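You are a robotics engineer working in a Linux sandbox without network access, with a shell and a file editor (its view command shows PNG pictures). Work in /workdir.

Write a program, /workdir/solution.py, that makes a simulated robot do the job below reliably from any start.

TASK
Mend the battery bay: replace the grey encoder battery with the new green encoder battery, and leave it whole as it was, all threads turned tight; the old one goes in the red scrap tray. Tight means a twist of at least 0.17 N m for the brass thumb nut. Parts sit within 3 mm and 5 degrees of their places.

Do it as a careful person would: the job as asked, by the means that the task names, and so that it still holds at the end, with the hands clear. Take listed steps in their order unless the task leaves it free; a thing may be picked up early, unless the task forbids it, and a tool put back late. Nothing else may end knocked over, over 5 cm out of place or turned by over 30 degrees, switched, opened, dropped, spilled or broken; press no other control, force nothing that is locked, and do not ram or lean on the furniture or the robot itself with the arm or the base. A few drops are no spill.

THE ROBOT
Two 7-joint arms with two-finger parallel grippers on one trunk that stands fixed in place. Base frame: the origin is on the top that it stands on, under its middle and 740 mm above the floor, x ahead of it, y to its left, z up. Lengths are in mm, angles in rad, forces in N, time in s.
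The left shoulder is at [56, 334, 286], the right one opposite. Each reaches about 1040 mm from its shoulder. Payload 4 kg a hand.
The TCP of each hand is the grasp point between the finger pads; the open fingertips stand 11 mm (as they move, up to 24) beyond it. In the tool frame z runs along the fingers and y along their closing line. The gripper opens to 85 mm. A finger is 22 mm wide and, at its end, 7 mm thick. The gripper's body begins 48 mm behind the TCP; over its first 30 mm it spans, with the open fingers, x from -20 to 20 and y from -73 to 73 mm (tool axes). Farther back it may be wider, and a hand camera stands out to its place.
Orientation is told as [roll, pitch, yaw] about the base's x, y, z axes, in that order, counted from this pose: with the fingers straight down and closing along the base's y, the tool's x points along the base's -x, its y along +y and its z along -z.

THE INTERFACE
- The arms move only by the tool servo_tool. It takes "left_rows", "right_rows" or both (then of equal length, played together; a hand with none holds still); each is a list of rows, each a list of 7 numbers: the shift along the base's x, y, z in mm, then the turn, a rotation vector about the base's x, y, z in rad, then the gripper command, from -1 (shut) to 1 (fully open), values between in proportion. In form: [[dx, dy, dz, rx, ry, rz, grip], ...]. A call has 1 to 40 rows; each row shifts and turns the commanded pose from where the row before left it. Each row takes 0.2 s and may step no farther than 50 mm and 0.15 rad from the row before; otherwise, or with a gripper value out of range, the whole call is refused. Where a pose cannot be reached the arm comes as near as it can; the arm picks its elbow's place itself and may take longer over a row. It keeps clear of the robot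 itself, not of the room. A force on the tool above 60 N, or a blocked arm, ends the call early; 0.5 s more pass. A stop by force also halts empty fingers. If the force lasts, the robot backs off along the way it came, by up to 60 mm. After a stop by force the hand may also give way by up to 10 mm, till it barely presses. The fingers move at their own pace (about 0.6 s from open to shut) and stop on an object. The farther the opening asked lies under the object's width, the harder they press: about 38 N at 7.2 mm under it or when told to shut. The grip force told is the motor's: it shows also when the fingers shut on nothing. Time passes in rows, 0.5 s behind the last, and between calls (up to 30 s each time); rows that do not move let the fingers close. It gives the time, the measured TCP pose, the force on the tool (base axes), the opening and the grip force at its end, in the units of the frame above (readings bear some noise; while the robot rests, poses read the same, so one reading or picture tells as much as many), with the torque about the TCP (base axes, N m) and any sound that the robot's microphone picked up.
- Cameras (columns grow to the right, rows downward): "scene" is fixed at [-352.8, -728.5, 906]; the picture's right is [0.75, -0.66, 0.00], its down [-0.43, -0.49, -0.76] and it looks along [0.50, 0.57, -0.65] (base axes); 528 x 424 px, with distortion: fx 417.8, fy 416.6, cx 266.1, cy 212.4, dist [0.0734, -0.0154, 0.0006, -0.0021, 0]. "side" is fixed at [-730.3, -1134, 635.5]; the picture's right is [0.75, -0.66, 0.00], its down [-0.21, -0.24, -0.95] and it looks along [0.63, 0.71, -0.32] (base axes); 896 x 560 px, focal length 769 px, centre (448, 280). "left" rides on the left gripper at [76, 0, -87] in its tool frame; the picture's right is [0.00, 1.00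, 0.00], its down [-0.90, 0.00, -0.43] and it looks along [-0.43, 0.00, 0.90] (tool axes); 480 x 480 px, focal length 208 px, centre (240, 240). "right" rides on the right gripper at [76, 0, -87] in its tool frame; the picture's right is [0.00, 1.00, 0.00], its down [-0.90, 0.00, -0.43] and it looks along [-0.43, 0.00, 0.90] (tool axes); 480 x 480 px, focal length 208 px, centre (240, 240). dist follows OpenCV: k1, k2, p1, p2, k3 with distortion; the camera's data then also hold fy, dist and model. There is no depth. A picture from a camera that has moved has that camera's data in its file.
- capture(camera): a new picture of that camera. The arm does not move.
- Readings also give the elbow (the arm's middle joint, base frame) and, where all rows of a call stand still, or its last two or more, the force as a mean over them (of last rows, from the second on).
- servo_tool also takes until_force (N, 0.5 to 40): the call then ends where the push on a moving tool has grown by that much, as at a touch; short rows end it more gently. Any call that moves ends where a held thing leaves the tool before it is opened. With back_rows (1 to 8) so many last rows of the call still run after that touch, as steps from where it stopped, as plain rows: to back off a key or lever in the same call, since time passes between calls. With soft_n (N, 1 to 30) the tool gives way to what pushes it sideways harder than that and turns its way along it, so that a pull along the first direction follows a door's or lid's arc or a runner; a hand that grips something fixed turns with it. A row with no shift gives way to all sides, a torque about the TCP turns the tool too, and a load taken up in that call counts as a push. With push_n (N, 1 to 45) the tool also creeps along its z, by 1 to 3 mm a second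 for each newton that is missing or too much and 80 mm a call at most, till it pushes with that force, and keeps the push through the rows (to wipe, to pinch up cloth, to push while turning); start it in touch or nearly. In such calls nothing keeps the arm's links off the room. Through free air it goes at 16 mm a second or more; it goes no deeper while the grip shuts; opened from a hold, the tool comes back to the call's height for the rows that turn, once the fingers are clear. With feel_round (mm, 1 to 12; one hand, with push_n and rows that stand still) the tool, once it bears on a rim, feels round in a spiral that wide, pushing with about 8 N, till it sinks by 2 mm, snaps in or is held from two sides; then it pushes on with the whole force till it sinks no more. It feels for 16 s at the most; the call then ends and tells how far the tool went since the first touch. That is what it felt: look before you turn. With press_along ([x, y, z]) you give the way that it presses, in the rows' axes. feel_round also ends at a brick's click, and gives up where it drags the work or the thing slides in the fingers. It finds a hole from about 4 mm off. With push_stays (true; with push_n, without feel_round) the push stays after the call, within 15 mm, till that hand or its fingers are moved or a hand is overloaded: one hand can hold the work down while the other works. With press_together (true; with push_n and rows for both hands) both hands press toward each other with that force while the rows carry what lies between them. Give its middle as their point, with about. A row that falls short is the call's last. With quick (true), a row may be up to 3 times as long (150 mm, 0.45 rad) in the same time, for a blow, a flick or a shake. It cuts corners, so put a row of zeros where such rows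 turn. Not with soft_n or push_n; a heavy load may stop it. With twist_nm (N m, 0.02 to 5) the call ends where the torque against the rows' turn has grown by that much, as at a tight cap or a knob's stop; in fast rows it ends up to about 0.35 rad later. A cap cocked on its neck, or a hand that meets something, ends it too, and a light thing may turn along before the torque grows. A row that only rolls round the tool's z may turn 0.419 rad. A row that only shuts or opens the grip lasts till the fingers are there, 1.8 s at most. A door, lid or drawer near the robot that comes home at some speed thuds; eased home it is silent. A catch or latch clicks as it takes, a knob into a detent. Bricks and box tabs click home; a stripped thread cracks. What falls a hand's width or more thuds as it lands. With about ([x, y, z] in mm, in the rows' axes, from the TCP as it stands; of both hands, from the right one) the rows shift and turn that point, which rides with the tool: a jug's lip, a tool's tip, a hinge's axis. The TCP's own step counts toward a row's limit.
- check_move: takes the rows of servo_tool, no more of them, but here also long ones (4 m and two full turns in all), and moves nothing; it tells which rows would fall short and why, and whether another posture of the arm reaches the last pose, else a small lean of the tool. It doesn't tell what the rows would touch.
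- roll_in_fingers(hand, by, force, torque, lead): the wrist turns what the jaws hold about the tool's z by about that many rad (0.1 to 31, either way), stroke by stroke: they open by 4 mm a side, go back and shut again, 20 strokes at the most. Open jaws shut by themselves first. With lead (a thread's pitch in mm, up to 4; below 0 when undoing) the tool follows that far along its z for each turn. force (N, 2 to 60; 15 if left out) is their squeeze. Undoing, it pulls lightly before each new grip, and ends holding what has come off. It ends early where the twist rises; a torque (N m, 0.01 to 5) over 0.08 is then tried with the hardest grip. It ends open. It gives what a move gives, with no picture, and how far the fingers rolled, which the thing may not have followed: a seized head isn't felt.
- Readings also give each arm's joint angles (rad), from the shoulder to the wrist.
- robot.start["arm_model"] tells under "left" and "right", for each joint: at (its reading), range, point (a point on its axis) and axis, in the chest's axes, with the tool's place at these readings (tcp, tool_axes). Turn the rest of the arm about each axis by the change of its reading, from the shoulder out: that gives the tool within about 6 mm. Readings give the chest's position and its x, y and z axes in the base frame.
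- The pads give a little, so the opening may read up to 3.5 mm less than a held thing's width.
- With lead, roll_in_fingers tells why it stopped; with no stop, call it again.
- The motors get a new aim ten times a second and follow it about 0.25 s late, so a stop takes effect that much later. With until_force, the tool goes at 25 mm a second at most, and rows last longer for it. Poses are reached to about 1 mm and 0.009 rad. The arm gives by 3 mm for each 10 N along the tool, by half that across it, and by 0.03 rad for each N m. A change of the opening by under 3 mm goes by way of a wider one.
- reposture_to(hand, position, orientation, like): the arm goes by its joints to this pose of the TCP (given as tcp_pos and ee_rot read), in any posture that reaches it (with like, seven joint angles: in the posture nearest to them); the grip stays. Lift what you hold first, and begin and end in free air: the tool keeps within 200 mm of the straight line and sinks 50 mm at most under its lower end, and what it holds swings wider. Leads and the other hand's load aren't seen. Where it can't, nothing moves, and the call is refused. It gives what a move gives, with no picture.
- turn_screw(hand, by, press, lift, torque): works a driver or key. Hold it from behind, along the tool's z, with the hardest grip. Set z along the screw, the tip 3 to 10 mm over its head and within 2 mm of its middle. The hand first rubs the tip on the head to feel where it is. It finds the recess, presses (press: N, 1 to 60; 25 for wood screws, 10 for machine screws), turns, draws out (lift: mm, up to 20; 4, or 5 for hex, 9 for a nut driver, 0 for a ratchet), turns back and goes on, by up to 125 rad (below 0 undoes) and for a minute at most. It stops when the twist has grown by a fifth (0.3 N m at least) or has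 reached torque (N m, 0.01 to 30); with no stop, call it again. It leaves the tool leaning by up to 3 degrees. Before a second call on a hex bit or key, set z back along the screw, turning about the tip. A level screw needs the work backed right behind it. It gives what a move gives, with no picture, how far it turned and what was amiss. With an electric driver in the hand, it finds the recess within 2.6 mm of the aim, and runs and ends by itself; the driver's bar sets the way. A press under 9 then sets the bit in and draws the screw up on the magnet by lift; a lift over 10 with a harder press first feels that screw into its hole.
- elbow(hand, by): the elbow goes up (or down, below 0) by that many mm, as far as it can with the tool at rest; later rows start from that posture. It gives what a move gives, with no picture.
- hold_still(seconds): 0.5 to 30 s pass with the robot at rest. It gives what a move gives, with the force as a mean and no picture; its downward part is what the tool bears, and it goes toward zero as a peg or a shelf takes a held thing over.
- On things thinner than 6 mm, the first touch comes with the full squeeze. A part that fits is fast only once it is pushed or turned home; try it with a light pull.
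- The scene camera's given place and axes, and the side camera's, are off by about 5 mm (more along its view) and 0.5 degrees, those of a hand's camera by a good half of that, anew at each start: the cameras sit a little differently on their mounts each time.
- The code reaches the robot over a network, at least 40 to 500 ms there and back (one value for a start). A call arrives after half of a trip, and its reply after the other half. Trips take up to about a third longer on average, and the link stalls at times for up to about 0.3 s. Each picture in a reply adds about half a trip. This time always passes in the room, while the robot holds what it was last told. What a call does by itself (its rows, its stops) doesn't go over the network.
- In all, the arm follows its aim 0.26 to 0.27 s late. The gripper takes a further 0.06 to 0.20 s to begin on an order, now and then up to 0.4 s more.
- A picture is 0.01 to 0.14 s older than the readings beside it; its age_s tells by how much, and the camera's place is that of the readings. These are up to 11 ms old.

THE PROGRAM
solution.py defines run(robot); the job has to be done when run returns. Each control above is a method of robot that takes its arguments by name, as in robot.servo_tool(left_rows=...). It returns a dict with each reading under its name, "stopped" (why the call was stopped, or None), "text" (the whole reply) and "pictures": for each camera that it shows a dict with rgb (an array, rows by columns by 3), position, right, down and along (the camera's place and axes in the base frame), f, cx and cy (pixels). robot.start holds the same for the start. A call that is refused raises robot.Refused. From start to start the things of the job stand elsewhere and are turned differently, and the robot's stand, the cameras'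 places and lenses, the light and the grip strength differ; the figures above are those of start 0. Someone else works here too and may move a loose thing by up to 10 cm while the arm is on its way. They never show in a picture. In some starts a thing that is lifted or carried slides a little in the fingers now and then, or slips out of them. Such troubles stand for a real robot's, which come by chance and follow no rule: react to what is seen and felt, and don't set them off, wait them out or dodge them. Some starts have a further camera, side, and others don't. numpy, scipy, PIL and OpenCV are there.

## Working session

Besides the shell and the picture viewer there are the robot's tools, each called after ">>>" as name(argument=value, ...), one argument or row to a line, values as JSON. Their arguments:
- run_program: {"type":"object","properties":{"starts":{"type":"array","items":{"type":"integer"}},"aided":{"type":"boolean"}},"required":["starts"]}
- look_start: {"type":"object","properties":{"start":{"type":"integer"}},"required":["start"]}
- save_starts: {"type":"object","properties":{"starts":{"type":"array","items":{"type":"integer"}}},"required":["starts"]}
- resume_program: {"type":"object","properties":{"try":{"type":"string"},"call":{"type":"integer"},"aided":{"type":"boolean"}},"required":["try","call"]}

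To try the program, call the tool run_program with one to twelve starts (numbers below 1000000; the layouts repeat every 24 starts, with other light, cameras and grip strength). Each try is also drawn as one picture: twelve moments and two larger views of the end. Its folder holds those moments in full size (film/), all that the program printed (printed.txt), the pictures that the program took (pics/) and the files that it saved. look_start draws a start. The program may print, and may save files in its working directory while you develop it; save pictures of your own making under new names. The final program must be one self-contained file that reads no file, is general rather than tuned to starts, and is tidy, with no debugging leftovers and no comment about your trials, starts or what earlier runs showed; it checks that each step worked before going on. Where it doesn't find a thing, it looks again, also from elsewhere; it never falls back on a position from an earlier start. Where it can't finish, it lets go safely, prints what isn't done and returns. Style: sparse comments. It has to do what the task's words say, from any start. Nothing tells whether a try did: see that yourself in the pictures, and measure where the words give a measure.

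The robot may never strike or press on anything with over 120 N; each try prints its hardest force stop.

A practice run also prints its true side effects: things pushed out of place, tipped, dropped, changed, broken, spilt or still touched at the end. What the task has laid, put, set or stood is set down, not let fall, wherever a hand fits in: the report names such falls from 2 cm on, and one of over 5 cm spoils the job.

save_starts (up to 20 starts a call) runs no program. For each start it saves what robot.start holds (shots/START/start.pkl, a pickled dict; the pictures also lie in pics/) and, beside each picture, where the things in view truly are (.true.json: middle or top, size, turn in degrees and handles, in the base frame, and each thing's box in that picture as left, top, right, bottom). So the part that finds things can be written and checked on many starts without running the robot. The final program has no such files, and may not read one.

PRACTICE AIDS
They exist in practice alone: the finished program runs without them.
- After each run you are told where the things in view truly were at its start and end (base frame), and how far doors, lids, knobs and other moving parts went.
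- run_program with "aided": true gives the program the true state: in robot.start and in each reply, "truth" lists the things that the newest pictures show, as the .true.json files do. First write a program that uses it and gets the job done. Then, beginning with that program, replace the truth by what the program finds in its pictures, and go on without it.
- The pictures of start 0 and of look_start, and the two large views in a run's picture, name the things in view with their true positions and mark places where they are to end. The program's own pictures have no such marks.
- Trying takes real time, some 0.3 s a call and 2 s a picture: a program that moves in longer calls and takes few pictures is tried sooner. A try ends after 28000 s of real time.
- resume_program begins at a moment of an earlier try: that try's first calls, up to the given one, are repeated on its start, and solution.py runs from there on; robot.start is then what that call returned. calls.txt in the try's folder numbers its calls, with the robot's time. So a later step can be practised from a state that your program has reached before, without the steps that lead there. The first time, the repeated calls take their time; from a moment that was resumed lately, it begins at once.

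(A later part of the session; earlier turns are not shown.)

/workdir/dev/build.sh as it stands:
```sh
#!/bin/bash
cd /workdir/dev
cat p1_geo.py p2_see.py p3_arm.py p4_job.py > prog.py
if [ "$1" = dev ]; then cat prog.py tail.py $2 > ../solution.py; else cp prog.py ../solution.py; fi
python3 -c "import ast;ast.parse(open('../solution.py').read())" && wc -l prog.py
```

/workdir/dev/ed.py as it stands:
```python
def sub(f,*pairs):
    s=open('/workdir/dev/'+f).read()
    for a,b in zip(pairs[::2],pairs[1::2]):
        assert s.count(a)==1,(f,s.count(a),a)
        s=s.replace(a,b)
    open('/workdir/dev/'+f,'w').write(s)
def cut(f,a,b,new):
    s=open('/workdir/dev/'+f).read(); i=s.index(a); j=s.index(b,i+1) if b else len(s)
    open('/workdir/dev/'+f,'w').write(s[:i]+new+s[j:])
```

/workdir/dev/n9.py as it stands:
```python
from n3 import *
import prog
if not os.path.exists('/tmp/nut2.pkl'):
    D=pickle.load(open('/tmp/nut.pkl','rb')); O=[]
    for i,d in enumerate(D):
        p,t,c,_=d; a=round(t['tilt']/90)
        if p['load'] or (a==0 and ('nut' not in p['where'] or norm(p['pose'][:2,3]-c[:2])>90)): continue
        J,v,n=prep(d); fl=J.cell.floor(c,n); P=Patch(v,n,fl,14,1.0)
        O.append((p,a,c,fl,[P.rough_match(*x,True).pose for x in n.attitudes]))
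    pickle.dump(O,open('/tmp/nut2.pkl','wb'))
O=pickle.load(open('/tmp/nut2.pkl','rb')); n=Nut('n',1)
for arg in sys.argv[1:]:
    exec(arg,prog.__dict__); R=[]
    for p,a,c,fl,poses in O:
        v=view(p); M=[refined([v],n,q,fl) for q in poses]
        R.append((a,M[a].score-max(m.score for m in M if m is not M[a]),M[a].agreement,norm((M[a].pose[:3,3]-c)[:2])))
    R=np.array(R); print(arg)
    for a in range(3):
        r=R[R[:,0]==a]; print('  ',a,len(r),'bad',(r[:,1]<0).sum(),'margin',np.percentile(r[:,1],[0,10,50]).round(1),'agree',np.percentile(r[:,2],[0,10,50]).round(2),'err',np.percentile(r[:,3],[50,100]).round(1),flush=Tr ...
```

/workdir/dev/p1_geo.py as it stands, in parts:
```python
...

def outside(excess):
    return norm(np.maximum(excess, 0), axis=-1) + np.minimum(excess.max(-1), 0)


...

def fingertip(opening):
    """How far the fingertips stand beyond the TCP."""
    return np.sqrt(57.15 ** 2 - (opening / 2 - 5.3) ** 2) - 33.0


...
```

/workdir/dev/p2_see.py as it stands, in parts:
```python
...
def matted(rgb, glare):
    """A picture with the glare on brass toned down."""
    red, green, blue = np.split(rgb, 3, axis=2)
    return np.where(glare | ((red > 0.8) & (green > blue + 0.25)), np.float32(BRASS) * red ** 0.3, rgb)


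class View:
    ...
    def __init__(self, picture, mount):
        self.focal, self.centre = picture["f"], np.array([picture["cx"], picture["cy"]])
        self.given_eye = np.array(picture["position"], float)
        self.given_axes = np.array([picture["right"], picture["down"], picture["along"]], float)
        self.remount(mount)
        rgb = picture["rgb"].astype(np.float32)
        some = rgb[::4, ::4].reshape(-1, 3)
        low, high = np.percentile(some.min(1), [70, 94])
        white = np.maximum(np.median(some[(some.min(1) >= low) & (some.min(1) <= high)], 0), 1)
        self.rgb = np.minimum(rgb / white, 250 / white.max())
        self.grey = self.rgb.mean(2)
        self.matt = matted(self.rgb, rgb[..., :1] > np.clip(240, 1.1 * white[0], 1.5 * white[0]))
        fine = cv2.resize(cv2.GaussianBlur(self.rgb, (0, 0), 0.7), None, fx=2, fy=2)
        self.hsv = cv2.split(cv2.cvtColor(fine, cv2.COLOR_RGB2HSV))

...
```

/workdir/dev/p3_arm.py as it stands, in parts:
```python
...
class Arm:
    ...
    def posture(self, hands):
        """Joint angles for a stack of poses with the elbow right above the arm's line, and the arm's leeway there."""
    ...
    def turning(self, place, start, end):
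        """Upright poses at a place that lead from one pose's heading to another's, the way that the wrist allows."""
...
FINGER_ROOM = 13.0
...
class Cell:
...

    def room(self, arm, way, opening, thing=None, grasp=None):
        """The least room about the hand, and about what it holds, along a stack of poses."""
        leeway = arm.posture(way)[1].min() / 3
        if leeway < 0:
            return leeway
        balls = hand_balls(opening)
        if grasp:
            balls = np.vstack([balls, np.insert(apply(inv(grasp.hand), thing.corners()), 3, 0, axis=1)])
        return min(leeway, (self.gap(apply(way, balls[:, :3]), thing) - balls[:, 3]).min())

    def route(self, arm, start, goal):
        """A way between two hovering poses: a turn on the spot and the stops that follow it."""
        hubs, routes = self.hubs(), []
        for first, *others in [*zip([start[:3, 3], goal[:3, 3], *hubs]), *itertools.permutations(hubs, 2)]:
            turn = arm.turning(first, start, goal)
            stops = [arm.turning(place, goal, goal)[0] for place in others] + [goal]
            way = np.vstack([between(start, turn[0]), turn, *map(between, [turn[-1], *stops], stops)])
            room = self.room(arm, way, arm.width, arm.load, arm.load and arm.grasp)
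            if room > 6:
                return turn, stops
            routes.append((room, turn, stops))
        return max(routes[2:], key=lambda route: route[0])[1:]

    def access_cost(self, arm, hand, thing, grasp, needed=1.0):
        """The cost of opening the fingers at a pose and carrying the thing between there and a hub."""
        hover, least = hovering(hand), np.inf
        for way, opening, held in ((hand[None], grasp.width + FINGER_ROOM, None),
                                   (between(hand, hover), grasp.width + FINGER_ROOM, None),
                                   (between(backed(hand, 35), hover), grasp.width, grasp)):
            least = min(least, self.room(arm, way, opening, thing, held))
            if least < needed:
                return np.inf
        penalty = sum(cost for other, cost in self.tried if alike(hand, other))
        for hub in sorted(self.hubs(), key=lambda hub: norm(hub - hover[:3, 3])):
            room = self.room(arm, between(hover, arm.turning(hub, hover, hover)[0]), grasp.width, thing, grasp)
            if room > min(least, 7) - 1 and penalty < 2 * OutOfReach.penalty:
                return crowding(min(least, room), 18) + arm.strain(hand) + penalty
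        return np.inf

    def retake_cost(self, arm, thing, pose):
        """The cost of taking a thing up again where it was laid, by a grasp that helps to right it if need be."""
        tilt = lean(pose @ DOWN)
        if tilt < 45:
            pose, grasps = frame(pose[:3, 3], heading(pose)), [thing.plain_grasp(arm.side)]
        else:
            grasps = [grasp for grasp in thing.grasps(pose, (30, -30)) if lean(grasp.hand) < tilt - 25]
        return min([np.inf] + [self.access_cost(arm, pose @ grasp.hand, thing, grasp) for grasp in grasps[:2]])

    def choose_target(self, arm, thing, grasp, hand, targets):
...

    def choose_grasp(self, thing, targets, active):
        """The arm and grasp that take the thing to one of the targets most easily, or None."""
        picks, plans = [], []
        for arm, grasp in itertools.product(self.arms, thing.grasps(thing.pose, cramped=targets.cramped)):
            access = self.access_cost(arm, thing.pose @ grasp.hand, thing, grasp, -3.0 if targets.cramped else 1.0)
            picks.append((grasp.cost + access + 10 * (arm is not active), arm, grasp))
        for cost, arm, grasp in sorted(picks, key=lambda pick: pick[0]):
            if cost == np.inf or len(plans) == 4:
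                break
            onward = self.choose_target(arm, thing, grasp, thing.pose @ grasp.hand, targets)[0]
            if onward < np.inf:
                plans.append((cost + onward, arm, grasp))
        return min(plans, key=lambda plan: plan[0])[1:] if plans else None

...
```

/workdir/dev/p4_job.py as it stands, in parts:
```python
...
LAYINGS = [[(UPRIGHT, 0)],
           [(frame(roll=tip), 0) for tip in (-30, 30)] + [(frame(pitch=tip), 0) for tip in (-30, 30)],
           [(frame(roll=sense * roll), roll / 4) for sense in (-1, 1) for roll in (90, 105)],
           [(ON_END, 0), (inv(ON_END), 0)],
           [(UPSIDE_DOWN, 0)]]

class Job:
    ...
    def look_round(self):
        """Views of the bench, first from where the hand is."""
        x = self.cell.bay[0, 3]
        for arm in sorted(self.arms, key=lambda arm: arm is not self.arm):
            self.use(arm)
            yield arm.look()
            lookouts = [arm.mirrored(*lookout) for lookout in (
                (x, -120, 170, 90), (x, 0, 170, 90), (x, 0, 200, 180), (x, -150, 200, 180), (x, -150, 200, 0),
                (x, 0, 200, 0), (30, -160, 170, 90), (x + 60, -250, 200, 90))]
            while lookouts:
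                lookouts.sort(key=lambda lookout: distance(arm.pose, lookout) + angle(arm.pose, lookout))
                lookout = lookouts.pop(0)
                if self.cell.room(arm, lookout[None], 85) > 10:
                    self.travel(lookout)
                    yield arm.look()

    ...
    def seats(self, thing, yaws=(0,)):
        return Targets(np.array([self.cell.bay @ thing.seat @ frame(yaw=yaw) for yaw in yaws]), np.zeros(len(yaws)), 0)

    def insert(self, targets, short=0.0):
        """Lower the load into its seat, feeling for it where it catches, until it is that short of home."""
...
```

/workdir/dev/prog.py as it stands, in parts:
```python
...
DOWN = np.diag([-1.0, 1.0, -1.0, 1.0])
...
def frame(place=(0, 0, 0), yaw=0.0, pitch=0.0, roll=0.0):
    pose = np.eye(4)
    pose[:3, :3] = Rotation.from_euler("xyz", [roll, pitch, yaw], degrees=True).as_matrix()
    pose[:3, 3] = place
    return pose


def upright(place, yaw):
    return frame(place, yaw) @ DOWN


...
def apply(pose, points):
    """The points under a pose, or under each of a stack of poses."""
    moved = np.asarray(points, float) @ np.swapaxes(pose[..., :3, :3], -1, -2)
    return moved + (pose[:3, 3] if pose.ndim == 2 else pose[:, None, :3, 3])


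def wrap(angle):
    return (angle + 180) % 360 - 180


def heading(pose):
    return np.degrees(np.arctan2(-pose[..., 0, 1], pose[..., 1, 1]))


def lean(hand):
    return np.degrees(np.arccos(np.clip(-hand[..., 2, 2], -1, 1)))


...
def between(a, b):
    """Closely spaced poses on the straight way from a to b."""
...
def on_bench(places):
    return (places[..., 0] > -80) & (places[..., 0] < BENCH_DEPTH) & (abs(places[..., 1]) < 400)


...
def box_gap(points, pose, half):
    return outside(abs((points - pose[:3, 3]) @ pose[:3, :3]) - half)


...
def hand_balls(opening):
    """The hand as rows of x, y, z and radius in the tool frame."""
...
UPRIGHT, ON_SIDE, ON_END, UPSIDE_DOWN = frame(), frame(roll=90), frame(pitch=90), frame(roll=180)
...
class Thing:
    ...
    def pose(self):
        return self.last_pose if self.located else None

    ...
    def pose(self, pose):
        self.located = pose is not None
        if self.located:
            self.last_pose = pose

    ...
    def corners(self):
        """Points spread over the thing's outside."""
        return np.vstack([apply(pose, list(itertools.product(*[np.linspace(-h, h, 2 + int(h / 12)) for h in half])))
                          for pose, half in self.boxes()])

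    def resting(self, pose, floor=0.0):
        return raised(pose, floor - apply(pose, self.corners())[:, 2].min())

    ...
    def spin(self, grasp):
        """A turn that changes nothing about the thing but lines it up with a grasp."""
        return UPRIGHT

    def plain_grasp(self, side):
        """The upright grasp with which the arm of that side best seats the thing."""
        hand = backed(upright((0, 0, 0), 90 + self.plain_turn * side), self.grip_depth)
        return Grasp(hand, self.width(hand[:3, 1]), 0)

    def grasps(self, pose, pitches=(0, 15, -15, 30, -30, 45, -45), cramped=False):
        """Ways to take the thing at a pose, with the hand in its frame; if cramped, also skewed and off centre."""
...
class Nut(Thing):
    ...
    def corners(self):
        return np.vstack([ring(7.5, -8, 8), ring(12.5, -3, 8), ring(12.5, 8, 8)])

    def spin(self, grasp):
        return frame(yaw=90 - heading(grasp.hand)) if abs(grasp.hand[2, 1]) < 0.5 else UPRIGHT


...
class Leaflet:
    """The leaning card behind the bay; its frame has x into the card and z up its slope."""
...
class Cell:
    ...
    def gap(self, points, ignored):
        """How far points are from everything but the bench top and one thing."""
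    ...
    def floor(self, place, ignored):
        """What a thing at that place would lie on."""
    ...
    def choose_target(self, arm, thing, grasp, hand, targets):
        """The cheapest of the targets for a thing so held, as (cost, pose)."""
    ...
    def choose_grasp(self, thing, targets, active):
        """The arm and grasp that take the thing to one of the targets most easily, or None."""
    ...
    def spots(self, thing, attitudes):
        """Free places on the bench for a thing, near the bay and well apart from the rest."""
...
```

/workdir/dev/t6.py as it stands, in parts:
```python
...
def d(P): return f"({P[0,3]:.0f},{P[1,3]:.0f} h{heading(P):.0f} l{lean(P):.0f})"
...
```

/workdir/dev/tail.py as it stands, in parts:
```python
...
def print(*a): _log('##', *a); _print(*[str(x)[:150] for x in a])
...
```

View /tmp/m.png

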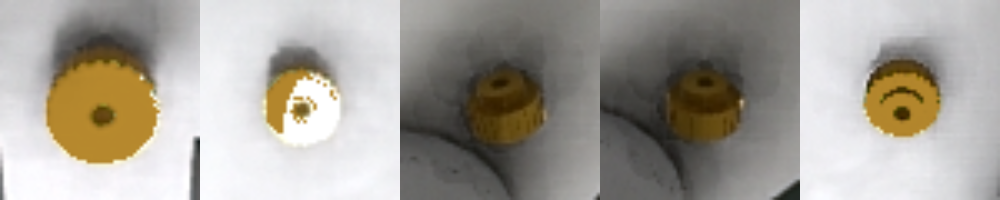

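```bash
cd /workdir/dev; export OMP_NUM_THREADS=1; python3 - <<'E'
from ed import *
sub('p2_see.py','''matted(self.rgb, rgb[..., :1] > np.clip(240, 1.1 * white[0], 1.5 * white[0]))''','''matted(self.rgb, rgb.max(2, keepdims=True) > np.clip(232, 1.1 * white.max(), 1.4 * white.max()))''')
E
./build.sh dev; cat > t13.py <<'E'
from t6 import *
import collections
rng=np.random.default_rng(int(sys.argv[1])); n=0; kind=sys.argv[3]; tot=collections.Counter()
while n<int(sys.argv[2]):
    bx=rng.choice([115,115,165]); J=Job(rb); C=J.cell; C.bay=frame((bx,0,0),-90); C.leaflet=Leaflet(bx+rng.uniform(70,105),rng.uniform(-100,100),0)
    J.tray.pose=frame((60,190,12.5),-80); arm=J.arms[1]; J.new.pose=frame((rng.uniform(30,170),rng.uniform(-240,-110),12.5),rng.uniform(0,180))
    t={'nut':J.nuts[1],'new':J.new,'cover':J.cover}[kind]; home=J.new.pose
    for o in J.nuts+[J.cover]:
        o.seated=False; o.pose=C.choose_target(arm,o,o.plain_grasp(1),upright((0,0,0),180),C.spots(o,LAYINGS[0]))[1]
    if kind=='nut':
        J.cover.pose=C.bay@J.cover.seat; J.cover.seated=True
    if kind!='new' and rng.random()<.5: J.new.pose=C.bay@J.new.seat; J.new.seated=True
    s=rng.choice([1,1,rng.random()]); pl=C.bay[:3,3]*(1-s)+s*t.pose[:3,3]+rng.normal(0,{'nut':75,'new':28,'cover':20}[kind],3); pl=C.floor(pl,t).place
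    k={'nut':rng.choice([0,0,2,3,3]),'new':rng.choice([0,0,1,2,2,3,3,3]),'cover':3}[kind]
    t.pose=t.resting(frame(pl,rng.uniform(0,360))@[ON_SIDE,ON_END,UPSIDE_DOWN,UPRIGHT][k],pl[2]); t.fallen=True
    if C.gap(apply(t.pose,t.corners()),t).min()<-2 or not on_bench(pl): continue
    n+=1; out=[]; t0=time.time()
    for hop in range(5):
        if C.choose_grasp(t,J.seats(t,range(0,360,30) if kind=='nut' else [0]),arm): out.append('SEAT'); break
        for cr,(i,A) in itertools.product((False,True),enumerate(LAYINGS)):
            S=C.spots(t,A)._replace(cramped=cr); p=C.choose_grasp(t,S,arm)
            if p: break
        else: out.append('STUCK'); break
        arm,g=p; P=C.choose_target(arm,t,g,t.pose@g.hand,S)[1]; out.append(f'{arm.name[0]}{"C"*cr}{d(t.pose@g.hand)}>{i}{d(P@g.hand)}')
        up=P[2,:3]; j=abs(up).argmax() if kind!='nut' else 2
        if kind=='nut' and abs(up[2])<.7: v=np.array([0,0,1])-P[:3,2]*up[2]
        else: v=P[:3,j]*np.sign(up[j])
        R=np.eye(4); R[:3,:3]=Rotation.align_vectors([[0,0,1]],[v])[0].as_matrix()@P[:3,:3]; R[:3,3]=P[:3,3]; t.pose=t.resting(R)
    tot[(out[-1][:5],len(out))]+=1
    if out[-1]!='SEAT' or len(out)>3 or time.time()-t0>15: print(bx,'SEUP'[k],pl.round(),'leaf',round(float(box_gap(pl,C.leaflet.pose,C.leaflet.half))),*out,f'{time.time()-t0:.0f}s',flush=True)
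print(tot)
E
(timeout 570 python3 t13.py 1 110 nut > /tmp/a.txt 2>&1 &  (timeout 200 python3 n9.py pass; timeout 450 python3 t13.py 2 60 new) > /tmp/b.txt 2>&1; wait); cat /tmp/a.txt /tmp/b.txt
```

```text
1527 prog.py
115 U [ 322. -283.    0.] leaf 53 STUCK 8s
115 U [  97. -169.    0.] leaf 97 l(97,-169 h117 l0)>4(115,-208 h-150 l0) l(115,-208 h-150 l0)>4(115,-208 h-150 l0) l(115,-208 h-150 l0)>4(115,-208 h-150 l0) l(115,-208 h-150 l0)>4(115,-208 h-150 l0) l(115,-208 h-150 l0)>4(115,-208 h-150 l0) 27s
165 U [ 74. -31.   0.] leaf 190 lC(75,-36 h100 l15)>4(137,-194 h150 l15) l(120,-192 h0 l45)>2(67,-192 h0 l30) r(34,-192 h0 l45)>0(178,192 h-180 l45) SEAT 38s
165 U [ 95. -77.   0.] leaf 150 l(92,-81 h50 l15)>4(33,-178 h30 l15) l(37,-176 h180 l0)>4(149,-208 h150 l0) l(149,-208 h180 l0)>4(133,-208 h-180 l0) l(133,-208 h-180 l0)>4(133,-208 h180 l0) l(133,-208 h180 l0)>4(133,-208 h180 l0) 43s
115 U [152. -35.  50.] leaf 63 l(152,-35 h180 l0)>4(99,-128 h120 l0) l(104,-136 h120 l30)>2(52,-168 h-150 l45) l(72,-157 h30 l15)>1(102,-135 h30 l45) SEAT 14s
115 U [ 47. -80.   0.] leaf 152 l(45,-84 h58 l15)>4(30,-128 h-0 l15) l(35,-128 h-0 l0)>4(35,-128 h-0 l0) l(35,-128 h-0 l0)>4(35,-128 h-0 l0) l(35,-128 h-0 l0)>4(35,-128 h-0 l0) l(35,-128 h-0 l0)>4(35,-128 h-0 l0) 43s
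115 U [  74. -141.    0.] leaf 118 l(74,-141 h25 l0)>4(99,-128 h60 l0) l(99,-128 h120 l0)>4(99,-128 h120 l0) l(99,-128 h120 l0)>4(99,-128 h120 l0) l(99,-128 h120 l0)>4(99,-128 h120 l0) l(99,-128 h120 l0)>4(99,-128 h120 l0) 53s
115 P [ 88. -30.  50.] leaf 135 STUCK 15s
pass
   0 78 bad 2 margin [-0.3  0.2  0.7] agree [0.85 1.01 1.11] err [ 0.9 17.8]
   1 80 bad 4 margin [-1.3  0.9  2.5] agree [0.54 0.83 1.02] err [1.6 4.2]
   2 31 bad 1 margin [-0.9  0.   0.7] agree [0.91 1.06 1.15] err [1.6 5.1]
115 U [122. -57.  50.] leaf 77 l(122,-57 h161 l0)>4(115,-128 h120 l0) l(115,-128 h120 l0)>4(115,-128 h120 l0) l(115,-128 h120 l0)>4(115,-128 h120 l0) l(115,-128 h120 l0)>4(115,-128 h120 l0) l(115,-128 h120 l0)>4(115,-128 h120 l0) 22s
115 U [ 122. -186.    0.] leaf 73 l(122,-186 h-48 l0)>4(147,-192 h-30 l0) l(147,-192 h-30 l0)>4(147,-192 h-30 l0) l(147,-192 h-30 l0)>4(147,-192 h-30 l0) l(147,-192 h-30 l0)>4(147,-192 h-30 l0) l(147,-192 h-30 l0)>4(147,-192 h-30 l0) 17s
115 U [  99. -182.    0.] leaf 95 l(99,-182 h149 l0)>4(115,-192 h-180 l0) l(115,-192 h-180 l0)>4(115,-192 h-180 l0) l(115,-192 h-180 l0)>4(115,-192 h-180 l0) l(115,-192 h-180 l0)>4(115,-192 h-180 l0) l(115,-192 h-180 l0)>4(115,-192 h-180 l0) 17s
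115 U [  16. -117.    0.] leaf 203 l(16,-117 h157 l0)>4(35,-128 h150 l0) l(30,-138 h60 l30)>2(54,-168 h-150 l45) l(77,-154 h30 l30)>1(41,-166 h30 l30) SEAT 8s
165 U [138. -54.  50.] leaf 128 l(138,-54 h138 l0)>4(165,-144 h90 l0) l(165,-144 h0 l0)>4(165,-144 h0 l0) l(165,-144 h0 l0)>4(165,-144 h0 l0) l(165,-144 h0 l0)>4(165,-144 h0 l0) l(165,-144 h0 l0)>4(165,-144 h0 l0) 24s
115 U [ 109. -158.    0.] leaf 82 l(109,-158 h27 l0)>4(51,-144 h60 l0) l(51,-144 h150 l0)>4(51,-144 h150 l0) l(51,-144 h150 l0)>4(51,-144 h150 l0) l(51,-144 h150 l0)>4(51,-144 h150 l0) l(51,-144 h150 l0)>4(51,-144 h150 l0) 16s
115 U [  50. -210.    0.] leaf 168 l(47,-205 h-57 l15)>4(29,-192 h0 l15) l(35,-192 h-180 l0)>4(35,-144 h-180 l0) l(35,-144 h-180 l0)>4(35,-144 h-180 l0) l(35,-144 h-180 l0)>4(35,-144 h-180 l0) l(35,-144 h-180 l0)>4(35,-144 h-180 l0) 17s
115 U [ 139. -154.    0.] leaf 72 l(139,-154 h43 l0)>4(147,-144 h0 l0) l(147,-144 h0 l0)>4(147,-144 h0 l0) l(147,-144 h0 l0)>4(147,-144 h0 l0) l(147,-144 h0 l0)>4(147,-144 h0 l0) l(147,-144 h0 l0)>4(147,-144 h0 l0) 15s
165 U [ 101. -214.    0.] leaf 155 l(103,-209 h-115 l15)>4(50,-203 h-60 l15) l(58,-205 h-150 l15)>4(58,-205 h-150 l15) l(58,-205 h-150 l15)>4(58,-205 h-150 l15) l(58,-205 h-150 l15)>4(58,-205 h-150 l15) l(58,-205 h-150 l15)>4(58,-205 h-150 l15) 14s
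115 U [  91. -207.    0.] leaf 123 l(91,-207 h-156 l0)>4(35,-176 h-150 l0) l(35,-176 h30 l0)>4(35,-176 h30 l0) l(35,-176 h30 l0)>4(35,-176 h30 l0) l(35,-176 h30 l0)>4(35,-176 h30 l0) l(35,-176 h30 l0)>4(35,-176 h30 l0) 14s
115 U [139. -25.  50.] leaf 73 l(139,-25 h64 l0)>4(67,-144 h30 l0) l(54,-152 h30 l45)>3(54,-168 h-150 l45) l(77,-154 h30 l30)>1(57,-149 h30 l30) SEAT 8s
115 U [ 156. -192.    0.] leaf 40 l(156,-192 h65 l0)>4(147,-144 h0 l0) l(147,-144 h0 l0)>4(147,-144 h0 l0) l(147,-144 h0 l0)>4(147,-144 h0 l0) l(147,-144 h0 l0)>4(147,-144 h0 l0) l(147,-144 h0 l0)>4(147,-144 h0 l0) 13s
165 U [ 104. -248.    0.] leaf 135 l(106,-242 h-106 l15)>4(66,-203 h-60 l15) l(74,-205 h30 l15)>4(74,-205 h30 l15) l(74,-205 h30 l15)>4(74,-205 h30 l15) l(74,-205 h30 l15)>4(74,-205 h30 l15) l(74,-205 h30 l15)>4(74,-205 h30 l15) 15s
115 U [ 144. -135.    0.] leaf 68 l(144,-135 h-38 l0)>4(147,-144 h0 l0) l(147,-144 h0 l0)>4(147,-144 h0 l0) l(147,-144 h0 l0)>4(147,-144 h0 l0) l(147,-144 h0 l0)>4(147,-144 h0 l0) l(147,-144 h0 l0)>4(147,-144 h0 l0) 15s
115 U [148. -43.  50.] leaf 62 l(148,-43 h-163 l0)>4(131,-192 h150 l0) l(131,-192 h150 l0)>4(131,-192 h150 l0) l(131,-192 h150 l0)>4(131,-192 h150 l0) l(131,-192 h150 l0)>4(131,-192 h150 l0) l(131,-192 h150 l0)>4(131,-192 h150 l0) 15s
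Counter({('SEAT', 2): 19, ('SEAT', 1): 18, ('SEAT', 3): 8, ('l(147', 5): 4, ('l(115', 5): 2, ('SEAT', 4): 2, ('l(35,', 5): 2, ('l(165', 5): 1, ('l(51,', 5): 1, ('l(58,', 5): 1, ('l(74,', 5): 1, ('l(131', 5): 1})
```

```bash
cd /workdir/dev; export OMP_NUM_THREADS=1; python3 - <<'E'
from ed import *
cut('p3_arm.py','    def room(self','    def route(self','''    def rooms(self, arm, hands, opening, thing=None, grasp=None):
        """The room about the arm, the hand and what it holds, at each of a stack of poses."""
        balls = hand_balls(opening)
        if grasp:
            balls = np.vstack([balls, np.insert(apply(inv(grasp.hand), thing.corners()), 3, 0, axis=1)])
        gaps = self.gap(apply(hands, balls[:, :3]), thing) - balls[:, 3]
        return np.minimum(gaps.min(1), arm.posture(hands)[1] / 3)

''')
sub('p3_arm.py','self.room(arm, way, arm.width, arm.load, arm.load and arm.grasp)','self.rooms(arm, way, arm.width, arm.load, arm.load and arm.grasp).min()',
'''((hand[None], grasp.width + FINGER_ROOM, None),
                                   (between(hand, hover)''','''((between(hand, hover)''',
'self.room(arm, way, opening, thing, held))','self.rooms(arm, way, opening, thing, held).min())',
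'''self.room(arm, between(hover, arm.turning(hub, hover, hover)[0]), grasp.width, thing, grasp)''','''self.rooms(arm, between(hover, arm.turning(hub, hover, hover)[0]), grasp.width, thing, grasp).min()''',
'''            grasps = [grasp for grasp in thing.grasps(pose, (30, -30)) if lean(grasp.hand) < tilt - 25]
        return min([np.inf] + [self.access_cost(arm, pose @ grasp.hand, thing, grasp) for grasp in grasps[:2]])
''','''            grasps = [grasp for grasp in thing.grasps(pose) if lean(grasp.hand) < tilt - 10]
        for grasp in sorted(grasps, key=lambda grasp: lean(grasp.hand)):
            cost = self.access_cost(arm, pose @ grasp.hand, thing, grasp)
            if cost < np.inf:
                return cost + (lean(grasp.hand) - min(lean(other.hand) for other in grasps)) / 4
        return np.inf
''')
sub('p4_job.py','self.cell.room(arm, lookout[None], 85) > 10','self.cell.rooms(arm, lookout[None], 85)[0] > 10')
E
sed -n '/def retake_cost/,/def choose_grasp/p' p3_arm.py | head -5; cat t11.py; ./build.sh dev; python3 t11.py 2>&1 | head -60
```

```text
    def retake_cost(self, arm, thing, pose):
        """The cost of taking a thing up again where it was laid, by a grasp that helps to right it if need be."""
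        tilt = lean(pose @ DOWN)
        if tilt < 45:
            pose, grasps = frame(pose[:3, 3], heading(pose)), [thing.plain_grasp(arm.side)]
from t6 import *
for bx in (115,165):
  for L in (45,30):
    J=Job(rb); C=J.cell; C.bay=frame((bx,0,0),-90); C.leaflet=Leaflet(bx+90,0,0); t=J.nuts[0]; t.seated=False
    print('bay',bx,'lean',L,'(wrist direction: 0=+x 3=+y 6=-x 9=-y; capitals/right arm after |)')
    for x in range(220,-21,-40):
        row=[]
        for y in (-110,-150,-190,-230,-270):
            s=''
            for arm in J.arms[::-1]:
                for k in range(12):
                    for yaw,p in ((k*30,L),(k*30+180,-L)):
                        h=backed(frame((x,y,12),yaw,p)@DOWN,24); g=Grasp(inv(frame((x,y,12)))@h,24,0)
                        if C.access_cost(arm,h,t,g)<99: s+='0123456789ab'[k]; break
                s+='|'
            row.append(s[:-1].ljust(15))
        print(str(x).rjust(4),*row)
1528 prog.py
bay 115 lean 45 (wrist direction: 0=+x 3=+y 6=-x 9=-y; capitals/right arm after |)
 220 |               |               |               |               |              
 180 7|              6|              6|              |4              |              
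 140 7|              |               6|              |               |3             
 100 7|              7|              |               3|              3|3            
  60 |               7|              |               3|              3|3            
  20 |               b|              |               |               |              
 -20 b|              |7              |1              |2              |26            
bay 115 lean 30 (wrist direction: 0=+x 3=+y 6=-x 9=-y; capitals/right arm after |)
 220 |               |               |               |               |              
 180 7|              6|              6|              5|              |              
 140 7|              36|3            356|4           35|3            3|             
 100 7a|             367a|2          356|2           35|23           |              
  60 7b|             0137b|1         0136|           135|            |              
  20 078b|           0178b|1         017|2           13|3            |              
 -20 08b|            08|1            017|2           1|              3|             
bay 165 lean 45 (wrist direction: 0=+x 3=+y 6=-x 9=-y; capitals/right arm after |)
 220 |               6|              6|              |               |4             
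 180 7|              6|              6|              |4              |3             
 140 7|              |               6|              |               |3             
 100 7|              7|              |               3|3             3|3            
  60 |               7|              |6              3|              3|3            
  20 b|              b|              |               |26             |              
 -20 0b|7            0|              0|1             |26             |26            
bay 165 lean 30 (wrist direction: 0=+x 3=+y 6=-x 9=-y; capitals/right arm after |)
 220 7|              6|4             6|              5|              5|             
 180 79|             6|34            6|4             5|3             3|             
 140 7a|             36a|23          356|24          35|3            3|             
 100 67a|            367a|           356|3           35|23           |              
  60 07b|            0137b|12        0136|2          135|            |              
  20 078b|           017b|16         017|2           13|3            |              
 -20 08b|            08|1            017|26          1|              3|             
```

```bash
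cd /workdir/dev; export OMP_NUM_THREADS=1; python3 - <<'E'
from ed import *
cut('p3_arm.py','    def retake_cost(self','    def choose_grasp(self','''    def retake_cost(self, arm, thing, pose):
        """The cost of taking a thing up again where it was laid; the more the grasp helps to right it, the less."""
        tilt = lean(pose @ DOWN)
        if tilt < 45:
            grasp = thing.plain_grasp(arm.side)
            return self.access_cost(arm, frame(pose[:3, 3], heading(pose)) @ grasp.hand, thing, grasp)
        grasps = sorted(thing.grasps(pose), key=lambda grasp: lean(grasp.hand))
        hands = pose @ np.array([grasp.hand for grasp in grasps])
        for i in np.flatnonzero(self.rooms(arm, hands, 0, thing) > 1):
            cost = self.access_cost(arm, hands[i], thing, grasps[i])
            if cost < np.inf:
                return cost + (lean(grasps[i].hand) - lean(grasps[0].hand)) / 1.5
        return np.inf

    def choose_target(self, arm, thing, grasp, hand, targets):
        """The cheapest of the targets for a thing so held, as (cost, pose)."""
        poses = targets.poses @ thing.spin(grasp)
        hands = poses @ grasp.hand
        costs = targets.costs + lean(hands) / 6 + abs(wrap(heading(hands) - heading(hand))) / 60
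        usable = (lean(hands) < targets.lean + 5) & (abs(hands[:, 2, 1]) < 0.2) & (arm.posture(hands)[1] > 0)
        order = np.flatnonzero(usable)[np.argsort(costs[usable])]
        batches = (order[first:first + 100] for first in range(0, len(order), 100))
        roomy = (i for batch in batches
                 for i in batch[self.rooms(arm, hands[batch], grasp.width + FINGER_ROOM, thing) > 1])
        best = np.inf, None
        for i in itertools.islice(roomy, 600):
            if costs[i] > best[0] - 0.5:
                break
            cost = costs[i] + self.access_cost(arm, hands[i], thing, grasp)
            if cost < best[0] and targets.taken_again:
                cost += self.retake_cost(arm, thing, poses[i])
            if cost < best[0]:
                best = cost, poses[i]
        return best

''')
E
./build.sh dev; sed -i 's/for hop in range(5)/for hop in range(6)/; s/time.time()-t0>15/time.time()-t0>40/' t13.py; (timeout 570 python3 t13.py 1 110 nut > /tmp/a.txt 2>&1 &  (timeout 570 python3 t13.py 2 60 new) > /tmp/b.txt 2>&1; wait); cat /tmp/a.txt /tmp/b.txt | cut -c1-260
```

```text
1532 prog.py
115 U [ 322. -283.    0.] leaf 53 STUCK 31s
115 U [  97. -169.    0.] leaf 97 l(97,-169 h117 l0)>4(131,-112 h90 l0) l(119,-119 h30 l45)>2(48,-169 h30 l30) l(25,-182 h30 l30)>1(45,-170 h30 l30) SEAT 51s
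165 U [ 95. -77.   0.] leaf 150 l(92,-81 h50 l15)>4(167,-196 h120 l15) l(152,-192 h-0 l45)>2(50,-169 h30 l30) l(27,-182 h30 l30)>1(47,-154 h30 l30) SEAT 79s
115 U [122. -57.  50.] leaf 77 l(122,-57 h161 l0)>4(115,-128 h120 l0) l(121,-138 h120 l30)>2(70,-152 h-150 l45) l(88,-141 h30 l15)>1(86,-136 h30 l45) SEAT 13s
115 U [ 122. -186.    0.] leaf 73 l(122,-186 h132 l0)>4(147,-128 h120 l0) l(134,-136 h-150 l45)>2(136,-160 h0 l30) l(153,-160 h0 l15)>1(131,-192 h0 l45) SEAT 13s
115 U [  16. -117.    0.] leaf 203 l(16,-117 h157 l0)>4(35,-144 h150 l0) l(35,-144 h150 l0)>4(35,-144 h150 l0) l(35,-144 h150 l0)>4(35,-144 h150 l0) l(35,-144 h150 l0)>4(35,-144 h150 l0) l(35,-144 h150 l0)>4(35,-144 h150 l0) l(35,-144 h150 l0)>4(35,-144 h150 l
115 U [ 109. -158.    0.] leaf 82 l(109,-158 h27 l0)>4(83,-144 h30 l0) l(70,-152 h30 l45)>2(77,-154 h30 l30) l(54,-168 h-150 l45)>0(70,-152 h30 l45) SEAT 24s
115 U [ 139. -154.    0.] leaf 72 l(139,-154 h43 l0)>4(147,-128 h120 l0) l(134,-136 h-150 l45)>2(136,-144 h0 l30) l(153,-144 h0 l15)>1(150,-136 h30 l45) SEAT 19s
115 U [139. -25.  50.] leaf 73 l(139,-25 h64 l0)>4(83,-160 h120 l0) l(70,-168 h30 l45)>2(77,-154 h30 l30) l(54,-168 h30 l45)>0(70,-168 h-150 l45) SEAT 37s
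165 U [ 104. -248.    0.] leaf 135 l(106,-242 h-106 l15)>4(74,-205 h-150 l15) l(79,-202 h30 l30)>2(34,-152 h150 l45) l(16,-141 h150 l15)>1(34,-120 h150 l45) SEAT 17s
115 U [ 144. -135.    0.] leaf 68 l(144,-135 h142 l0)>4(147,-128 h120 l0) l(134,-136 h-150 l45)>2(136,-144 h0 l30) l(153,-144 h0 l15)>1(150,-136 h30 l45) SEAT 17s
115 U [148. -43.  50.] leaf 62 l(148,-43 h17 l0)>4(83,-160 h30 l0) l(70,-168 h30 l45)>3(70,-168 h-150 l45) l(93,-154 h30 l30)>1(104,-176 h0 l30) SEAT 11s
Counter({('SEAT', 2): 19, ('SEAT', 1): 18, ('SEAT', 3): 14, ('SEAT', 4): 8, ('l(35,', 6): 1})
```

```bash
cd /workdir/dev; export OMP_NUM_THREADS=1; python3 - <<'E'
from ed import *
sub('p4_job.py','''           [(frame(roll=sense * roll), roll / 4) for sense in (-1, 1) for roll in (90, 105)],
           [(ON_END, 0), (inv(ON_END), 0)],
''','''           [(frame(roll=tip), abs(tip) / 4) for tip in (-105, -90, 90, 105)],
           [(frame(pitch=tip), abs(tip) / 2) for tip in (-105, -90, 90, 105)],
''')
E
./build.sh dev; timeout 500 python3 -m cProfile -s tottime t13.py 1 14 nut | cut -c1-150 | head -30
```

```text
1532 prog.py
165 S [ 109. -204.    0.] leaf 154 l(109,-204 h-149 l0)>2(181,-192 h180 l0) l(162,-192 h-180 l45)>0(178,-192 h0 l45) SEAT 41s
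115 U [ 322. -283.    0.] leaf 53 STUCK 34s
115 U [  97. -169.    0.] leaf 97 l(97,-169 h117 l0)>4(131,-112 h90 l0) l(119,-119 h30 l45)>2(48,-169 h30 l30) l(25,-182 h30 l30)>1(45,-170 h30 l30) S
Counter({('SEAT', 1): 5, ('SEAT', 2): 5, ('SEAT', 3): 2, ('STUCK', 1): 1, ('SEAT', 4): 1})
         130813546 function calls (130796706 primitive calls) in 190.593 seconds

   Ordered by: internal time

   ncalls  tottime  percall  cumtime  percall filename:lineno(function)
  4271179   63.957    0.000   63.957    0.000 {method 'reduce' of 'numpy.ufunc' objects}
   975281   10.229    0.000   14.553    0.000 prog.py:40(frame)
  2839918   10.066    0.000   35.561    0.000 _linalg.py:2623(norm)
   779891    9.841    0.000   53.516    0.000 prog.py:155(box_gap)
   530710    9.788    0.000   23.781    0.000 numeric.py:1556(cross)
   530698    9.178    0.000   73.828    0.000 prog.py:159(rod_gap)
    60961    7.230    0.000   22.140    0.000 prog.py:750(posture)
  1310589    7.191    0.000   69.155    0.000 prog.py:151(outside)
  3218634    4.869    0.000    7.706    0.000 numeric.py:1420(normalize_axis_tuple)
   268991    4.007    0.000    5.583    0.000 _index_tricks_impl.py:344(__getitem__)
  1609317    3.347    0.000   12.482    0.000 numeric.py:1482(moveaxis)
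   146462    2.590    0.000    9.702    0.000 prog.py:90(turn_between)
   146462    2.236    0.000    4.470    0.000 numeric.py:2373(isclose)
    52193    2.121    0.000  131.479    0.003 prog.py:893(gap)
   530698    2.039    0.000    2.362    0.000 shape_base.py:380(stack)
  1350270    1.905    0.000    2.594    0.000 _twodim_base_impl.py:176(eye)
 10652410    1.684    0.000    1.752    0.000 {built-in method builtins.isinstance}
   118344    1.622    0.000   10.239    0.000 prog.py:275(grasps)
   144829    1.576    0.000    2.522    0.000 function_base.py:26(linspace)
  2356592    1.543    0.000    1.543    0.000 {built-in method builtins.abs}
    73231    1.418    0.000   13.881    0.000 prog.py:102(between)
```

```bash
cd /workdir/dev; export OMP_NUM_THREADS=1; python3 - <<'E'
from ed import *
cut('p1_geo.py','def outside(','def fingertip(','''def outside(*excesses):
    return np.sqrt(sum(np.maximum(excess, 0) ** 2 for excess in excesses)) + np.minimum(np.max(excesses, 0), 0)


def box_gap(points, pose, half):
    offset = points - pose[:3, 3]
    return outside(*(abs(offset @ pose[:3, i]) - half[i] for i in range(3)))


def rod_gap(points, a, b, radius):
    length, offset = norm(np.subtract(b, a)), points - np.add(a, b) / 2
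    along = offset @ np.subtract(b, a) / length
    return outside(np.sqrt(abs(offset ** 2 @ np.ones(3) - along ** 2)) - radius, abs(along) - length / 2)


''')
E
./build.sh dev; sed -i 's/time.time()-t0>40/time.time()-t0>60/; s/len(out)>3/len(out)>4/' t13.py; (timeout 1500 python3 t13.py 1 110 nut > /tmp/a.txt 2>&1 &) ;  ( (timeout 700 python3 t13.py 2 60 new; timeout 700 python3 t13.py 3 80 cover) > /tmp/b.txt 2>&1 &); echo started
```

```text
1533 prog.py
started
```

>>> run_program(
  starts=[3,9,38,30,13,24,26,40],
  aided=true,
)

```text
start 3: the program ran to its end; ended at 1413 s after 642 calls; force stops 0; side effects: none; picture: runs/025_start3/film.png
truly, at the start (base frame, mm): battery cover middle [115.0, 0.0, 87.0], turned -90.0 degrees; green encoder battery middle [78.0, -121.0, 13.0], turned -112.0 degrees; brass thumb nut middle [115.0, 56.0, 90.0], turned -90.0 degrees; brass thumb nut middle [115.0, -56.0, 90.0], turned -90.0 degrees; grey encoder battery middle [115.0, 0.0, 63.0], turned -90.0 degrees; red scrap tray top [11.0, 173.0, 4.0], turned -103.0 degrees; gripper leaflet middle [214.0, -690.0, 133.0], turned -90.0 degrees; carton leaflet middle [234.0, 910.0, 133.0], turned -90.0 degrees; red tape gun middle [-86.0, 644.0, 29.0], turned 10.0 degrees
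truly, at the end (base frame, mm): battery cover middle [115.0, -1.0, 86.0], turned -89.0 degrees; green encoder battery middle [115.0, 0.0, 63.0], turned -90.0 degrees; brass thumb nut middle [115.0, 56.0, 90.0], turned -26.0 degrees; brass thumb nut middle [115.0, -56.0, 90.0], turned -19.0 degrees; grey encoder battery middle [12.0, 173.0, 17.0], turned -103.0 degrees; red scrap tray top [11.0, 173.0, 4.0], turned -103.0 degrees; gripper leaflet middle [214.0, -690.0, 133.0], turned -90.0 degrees; carton leaflet middle [234.0, 910.0, 133.0], turned -90.0 degrees; red tape gun middle [-86.0, 644.0, 29.0], turned 10.0 degrees
Setback: the right thumb nut slipped out of the fingers
Setback: the right thumb nut slipped out of the fingers
Setback: the right thumb nut is not where it was
The battery bay is mended.

start 9: the program ran to its end; ended at 1231 s after 517 calls; force stops 0; side effects: none; picture: runs/025_start9/film.png
truly, at the start (base frame, mm): battery cover middle [115.0, 0.0, 87.0], turned -90.0 degrees; green encoder battery middle [-1.0, -202.0, 13.0], turned -115.0 degrees; brass thumb nut middle [115.0, 56.0, 90.0], turned -90.0 degrees; brass thumb nut middle [115.0, -56.0, 90.0], turned -90.0 degrees; grey encoder battery middle [115.0, 0.0, 63.0], turned -90.0 degrees; red scrap tray top [74.0, 189.0, 4.0], turned -65.0 degrees; gripper leaflet middle [214.0, -690.0, 133.0], turned -90.0 degrees; carton leaflet middle [234.0, 910.0, 133.0], turned -90.0 degrees; red tape gun middle [-86.0, 644.0, 29.0], turned 10.0 degrees
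truly, at the end (base frame, mm): battery cover middle [114.0, 0.0, 86.0], turned -90.0 degrees; green encoder battery middle [115.0, 0.0, 63.0], turned -90.0 degrees; brass thumb nut middle [115.0, 56.0, 90.0], turned -40.0 degrees; brass thumb nut middle [115.0, -56.0, 90.0], turned 154.0 degrees; grey encoder battery middle [77.0, 190.0, 17.0], turned -35.0 degrees; red scrap tray top [74.0, 189.0, 4.0], turned -65.0 degrees; gripper leaflet middle [214.0, -690.0, 133.0], turned -90.0 degrees; carton leaflet middle [234.0, 910.0, 133.0], turned -90.0 degrees; red tape gun middle [-86.0, 644.0, 29.0], turned 10.0 degrees
Setback: the left thumb nut slipped out of the fingers
The battery bay is mended.

start 38: the program ran to its end; ended at 510 s after 197 calls; force stops 0; side effects: none; picture: runs/025_start38/film.png
truly, at the start (base frame, mm): battery cover middle [115.0, 0.0, 87.0], turned -90.0 degrees; green encoder battery middle [3.0, -142.0, 13.0], turned 12.0 degrees; brass thumb nut middle [115.0, 56.0, 90.0], turned -90.0 degrees; brass thumb nut middle [115.0, -56.0, 90.0], turned -90.0 degrees; grey encoder battery middle [115.0, 0.0, 63.0], turned -90.0 degrees; red scrap tray top [26.0, 143.0, 4.0], turned -78.0 degrees; gripper leaflet middle [214.0, -690.0, 133.0], turned -90.0 degrees; carton leaflet middle [234.0, 910.0, 133.0], turned -90.0 degrees; red tape gun middle [-86.0, 644.0, 29.0], turned 10.0 degrees
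truly, at the end (base frame, mm): battery cover middle [115.0, 0.0, 87.0], turned -90.0 degrees; green encoder battery middle [3.0, -142.0, 13.0], turned 12.0 degrees; brass thumb nut middle [131.0, -192.0, 8.0], turned 63.0 degrees; brass thumb nut middle [96.0, -144.0, 8.0], turned 94.0 degrees; grey encoder battery middle [115.0, 0.0, 63.0], turned -90.0 degrees; red scrap tray top [26.0, 143.0, 4.0], turned -78.0 degrees; gripper leaflet middle [214.0, -690.0, 133.0], turned -90.0 degrees; carton leaflet middle [234.0, 910.0, 133.0], turned -90.0 degrees; red tape gun middle [-86.0, 644.0, 29.0], turned 10.0 degrees
Stopped: no hand fits round the cover. Not done: take off the cover; put the grey battery in the scrap tray; fit the green battery; refit the cover; r

start 30: the program ran to its end; ended at 1280 s after 536 calls; force stops 0; side effects: none; picture: runs/025_start30/film.png
truly, at the start (base frame, mm): battery cover middle [115.0, 0.0, 87.0], turned -90.0 degrees; green encoder battery middle [155.0, -125.0, 13.0], turned 76.0 degrees; brass thumb nut middle [115.0, 56.0, 90.0], turned -90.0 degrees; brass thumb nut middle [115.0, -56.0, 90.0], turned -90.0 degrees; grey encoder battery middle [115.0, 0.0, 63.0], turned -90.0 degrees; red scrap tray top [21.0, 170.0, 4.0], turned -118.0 degrees; gripper leaflet middle [214.0, -690.0, 133.0], turned -90.0 degrees; carton leaflet middle [234.0, 910.0, 133.0], turned -90.0 degrees; red tape gun middle [-86.0, 644.0, 29.0], turned 10.0 degrees
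truly, at the end (base frame, mm): battery cover middle [115.0, -1.0, 86.0], turned -90.0 degrees; green encoder battery middle [115.0, 0.0, 63.0], turned -90.0 degrees; brass thumb nut middle [115.0, 56.0, 90.0], turned 132.0 degrees; brass thumb nut middle [115.0, -56.0, 90.0], turned 38.0 degrees; grey encoder battery middle [20.0, 171.0, 17.0], turned -87.0 degrees; red scrap tray top [21.0, 170.0, 4.0], turned -118.0 degrees; gripper leaflet middle [214.0, -690.0, 133.0], turned -90.0 degrees; carton leaflet middle [234.0, 910.0, 133.0], turned -90.0 degrees; red tape gun middle [-86.0, 644.0, 29.0], turned 10.0 degrees
Setback: the cover did not go in and needs a new grip
The battery bay is mended.

start 13: the program ran to its end; ended at 1077 s after 493 calls; force stops 0; side effects: none; picture: runs/025_start13/film.png
truly, at the start (base frame, mm): battery cover middle [115.0, 0.0, 87.0], turned -90.0 degrees; green encoder battery middle [175.0, -216.0, 13.0], turned -165.0 degrees; brass thumb nut middle [115.0, 56.0, 90.0], turned -90.0 degrees; brass thumb nut middle [115.0, -56.0, 90.0], turned -90.0 degrees; grey encoder battery middle [115.0, 0.0, 63.0], turned -90.0 degrees; red scrap tray top [71.0, 188.0, 4.0], turned -70.0 degrees; gripper leaflet middle [214.0, -690.0, 133.0], turned -90.0 degrees; carton leaflet middle [234.0, 910.0, 133.0], turned -90.0 degrees; red tape gun middle [-86.0, 644.0, 29.0], turned 10.0 degrees
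truly, at the end (base frame, mm): battery cover middle [114.0, 0.0, 86.0], turned -90.0 degrees; green encoder battery middle [115.0, 0.0, 63.0], turned -90.0 degrees; brass thumb nut middle [115.0, 56.0, 90.0], turned -25.0 degrees; brass thumb nut middle [115.0, -56.0, 90.0], turned 155.0 degrees; grey encoder battery middle [70.0, 189.0, 17.0], turned -100.0 degrees; red scrap tray top [71.0, 188.0, 4.0], turned -70.0 degrees; gripper leaflet middle [214.0, -690.0, 133.0], turned -90.0 degrees; carton leaflet middle [234.0, 910.0, 133.0], turned -90.0 degrees; red tape gun middle [-86.0, 644.0, 29.0], turned 10.0 degrees
The battery bay is mended.

start 24: the program ran to its end; ended at 1520 s after 672 calls; force stops 0; side effects: none; picture: runs/025_start24/film.png
truly, at the start (base frame, mm): battery cover middle [115.0, 0.0, 87.0], turned -90.0 degrees; green encoder battery middle [43.0, -235.0, 13.0], turned -67.0 degrees; brass thumb nut middle [115.0, 56.0, 90.0], turned -90.0 degrees; brass thumb nut middle [115.0, -56.0, 90.0], turned -90.0 degrees; grey encoder battery middle [115.0, 0.0, 63.0], turned -90.0 degrees; red scrap tray top [44.0, 165.0, 4.0], turned -109.0 degrees; gripper leaflet middle [214.0, -690.0, 133.0], turned -90.0 degrees; carton leaflet middle [234.0, 910.0, 133.0], turned -90.0 degrees; red tape gun middle [-86.0, 644.0, 29.0], turned 10.0 degrees
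truly, at the end (base frame, mm): battery cover middle [115.0, 0.0, 86.0], turned -90.0 degrees; green encoder battery middle [115.0, 0.0, 63.0], turned -90.0 degrees; brass thumb nut middle [115.0, 56.0, 90.0], turned 41.0 degrees; brass thumb nut middle [115.0, -56.0, 90.0], turned 135.0 degrees; grey encoder battery middle [44.0, 165.0, 17.0], turned -80.0 degrees; red scrap tray top [44.0, 166.0, 4.0], turned -109.0 degrees; gripper leaflet middle [214.0, -690.0, 133.0], turned -90.0 degrees; carton leaflet middle [234.0, 910.0, 133.0], turned -90.0 degrees; red tape gun middle [-86.0, 644.0, 29.0], turned 10.0 degrees
Setback: the green battery slipped out of the fingers
Setback: the cover slipped out of the fingers
Setback: the cover slipped out of the fingers
Setback: the right thumb nut slipped out of the fingers
Setback: the left thumb nut slipped out of the fingers
Setback: the left thumb nut is not where it was
Setback: the left thumb nut is not where it was
Setback: the left thumb nut is not where it was
The battery bay is mended.

start 26: the program ran to its end; ended at 1109 s after 537 calls; force stops 0; side effects: none; picture: runs/025_start26/film.png
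truly, at the start (base frame, mm): battery cover middle [115.0, 0.0, 87.0], turned -90.0 degrees; green encoder battery middle [51.0, -114.0, 13.0], turned 137.0 degrees; brass thumb nut middle [115.0, 56.0, 90.0], turned -90.0 degrees; brass thumb nut middle [115.0, -56.0, 90.0], turned -90.0 degrees; grey encoder battery middle [115.0, 0.0, 63.0], turned -90.0 degrees; red scrap tray top [102.0, 207.0, 4.0], turned -85.0 degrees; gripper leaflet middle [214.0, -690.0, 133.0], turned -90.0 degrees; carton leaflet middle [234.0, 910.0, 133.0], turned -90.0 degrees; red tape gun middle [-86.0, 644.0, 29.0], turned 10.0 degrees
truly, at the end (base frame, mm): battery cover middle [115.0, -1.0, 86.0], turned -90.0 degrees; brass thumb nut middle [115.0, 56.0, 90.0], turned -15.0 degrees; brass thumb nut middle [115.0, -56.0, 90.0], turned 62.0 degrees; grey encoder battery middle [103.0, 209.0, 17.0], turned -115.0 degrees; red scrap tray top [102.0, 207.0, 4.0], turned -85.0 degrees; gripper leaflet middle [214.0, -690.0, 133.0], turned -90.0 degrees; carton leaflet middle [234.0, 910.0, 133.0], turned -90.0 degrees; red tape gun middle [-86.0, 644.0, 29.0], turned 10.0 degrees
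The battery bay is mended.

start 40: the program ran to its end; ended at 1148 s after 536 calls; force stops 0; side effects: none; picture: runs/025_start40/film.png
truly, at the start (base frame, mm): battery cover middle [115.0, 0.0, 87.0], turned -90.0 degrees; green encoder battery middle [71.0, -117.0, 13.0], turned 79.0 degrees; brass thumb nut middle [115.0, 56.0, 90.0], turned -90.0 degrees; brass thumb nut middle [115.0, -56.0, 90.0], turned -90.0 degrees; grey encoder battery middle [115.0, 0.0, 63.0], turned -90.0 degrees; red scrap tray top [49.0, 178.0, 4.0], turned -115.0 degrees; gripper leaflet middle [214.0, -690.0, 133.0], turned -90.0 degrees; carton leaflet middle [234.0, 910.0, 133.0], turned -90.0 degrees; red tape gun middle [-86.0, 644.0, 29.0], turned 10.0 degrees
truly, at the end (base frame, mm): battery cover middle [115.0, -1.0, 86.0], turned -91.0 degrees; green encoder battery middle [115.0, 0.0, 63.0], turned -90.0 degrees; brass thumb nut middle [115.0, 56.0, 90.0], turned -16.0 degrees; brass thumb nut middle [115.0, -56.0, 90.0], turned 123.0 degrees; grey encoder battery middle [50.0, 179.0, 17.0], turned -85.0 degrees; red scrap tray top [49.0, 178.0, 4.0], turned -115.0 degrees; gripper leaflet middle [214.0, -690.0, 133.0], turned -90.0 degrees; carton leaflet middle [234.0, 910.0, 133.0], turned -90.0 degrees; red tape gun middle [-86.0, 644.0, 29.0], turned 10.0 degrees
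The battery bay is mended.
```

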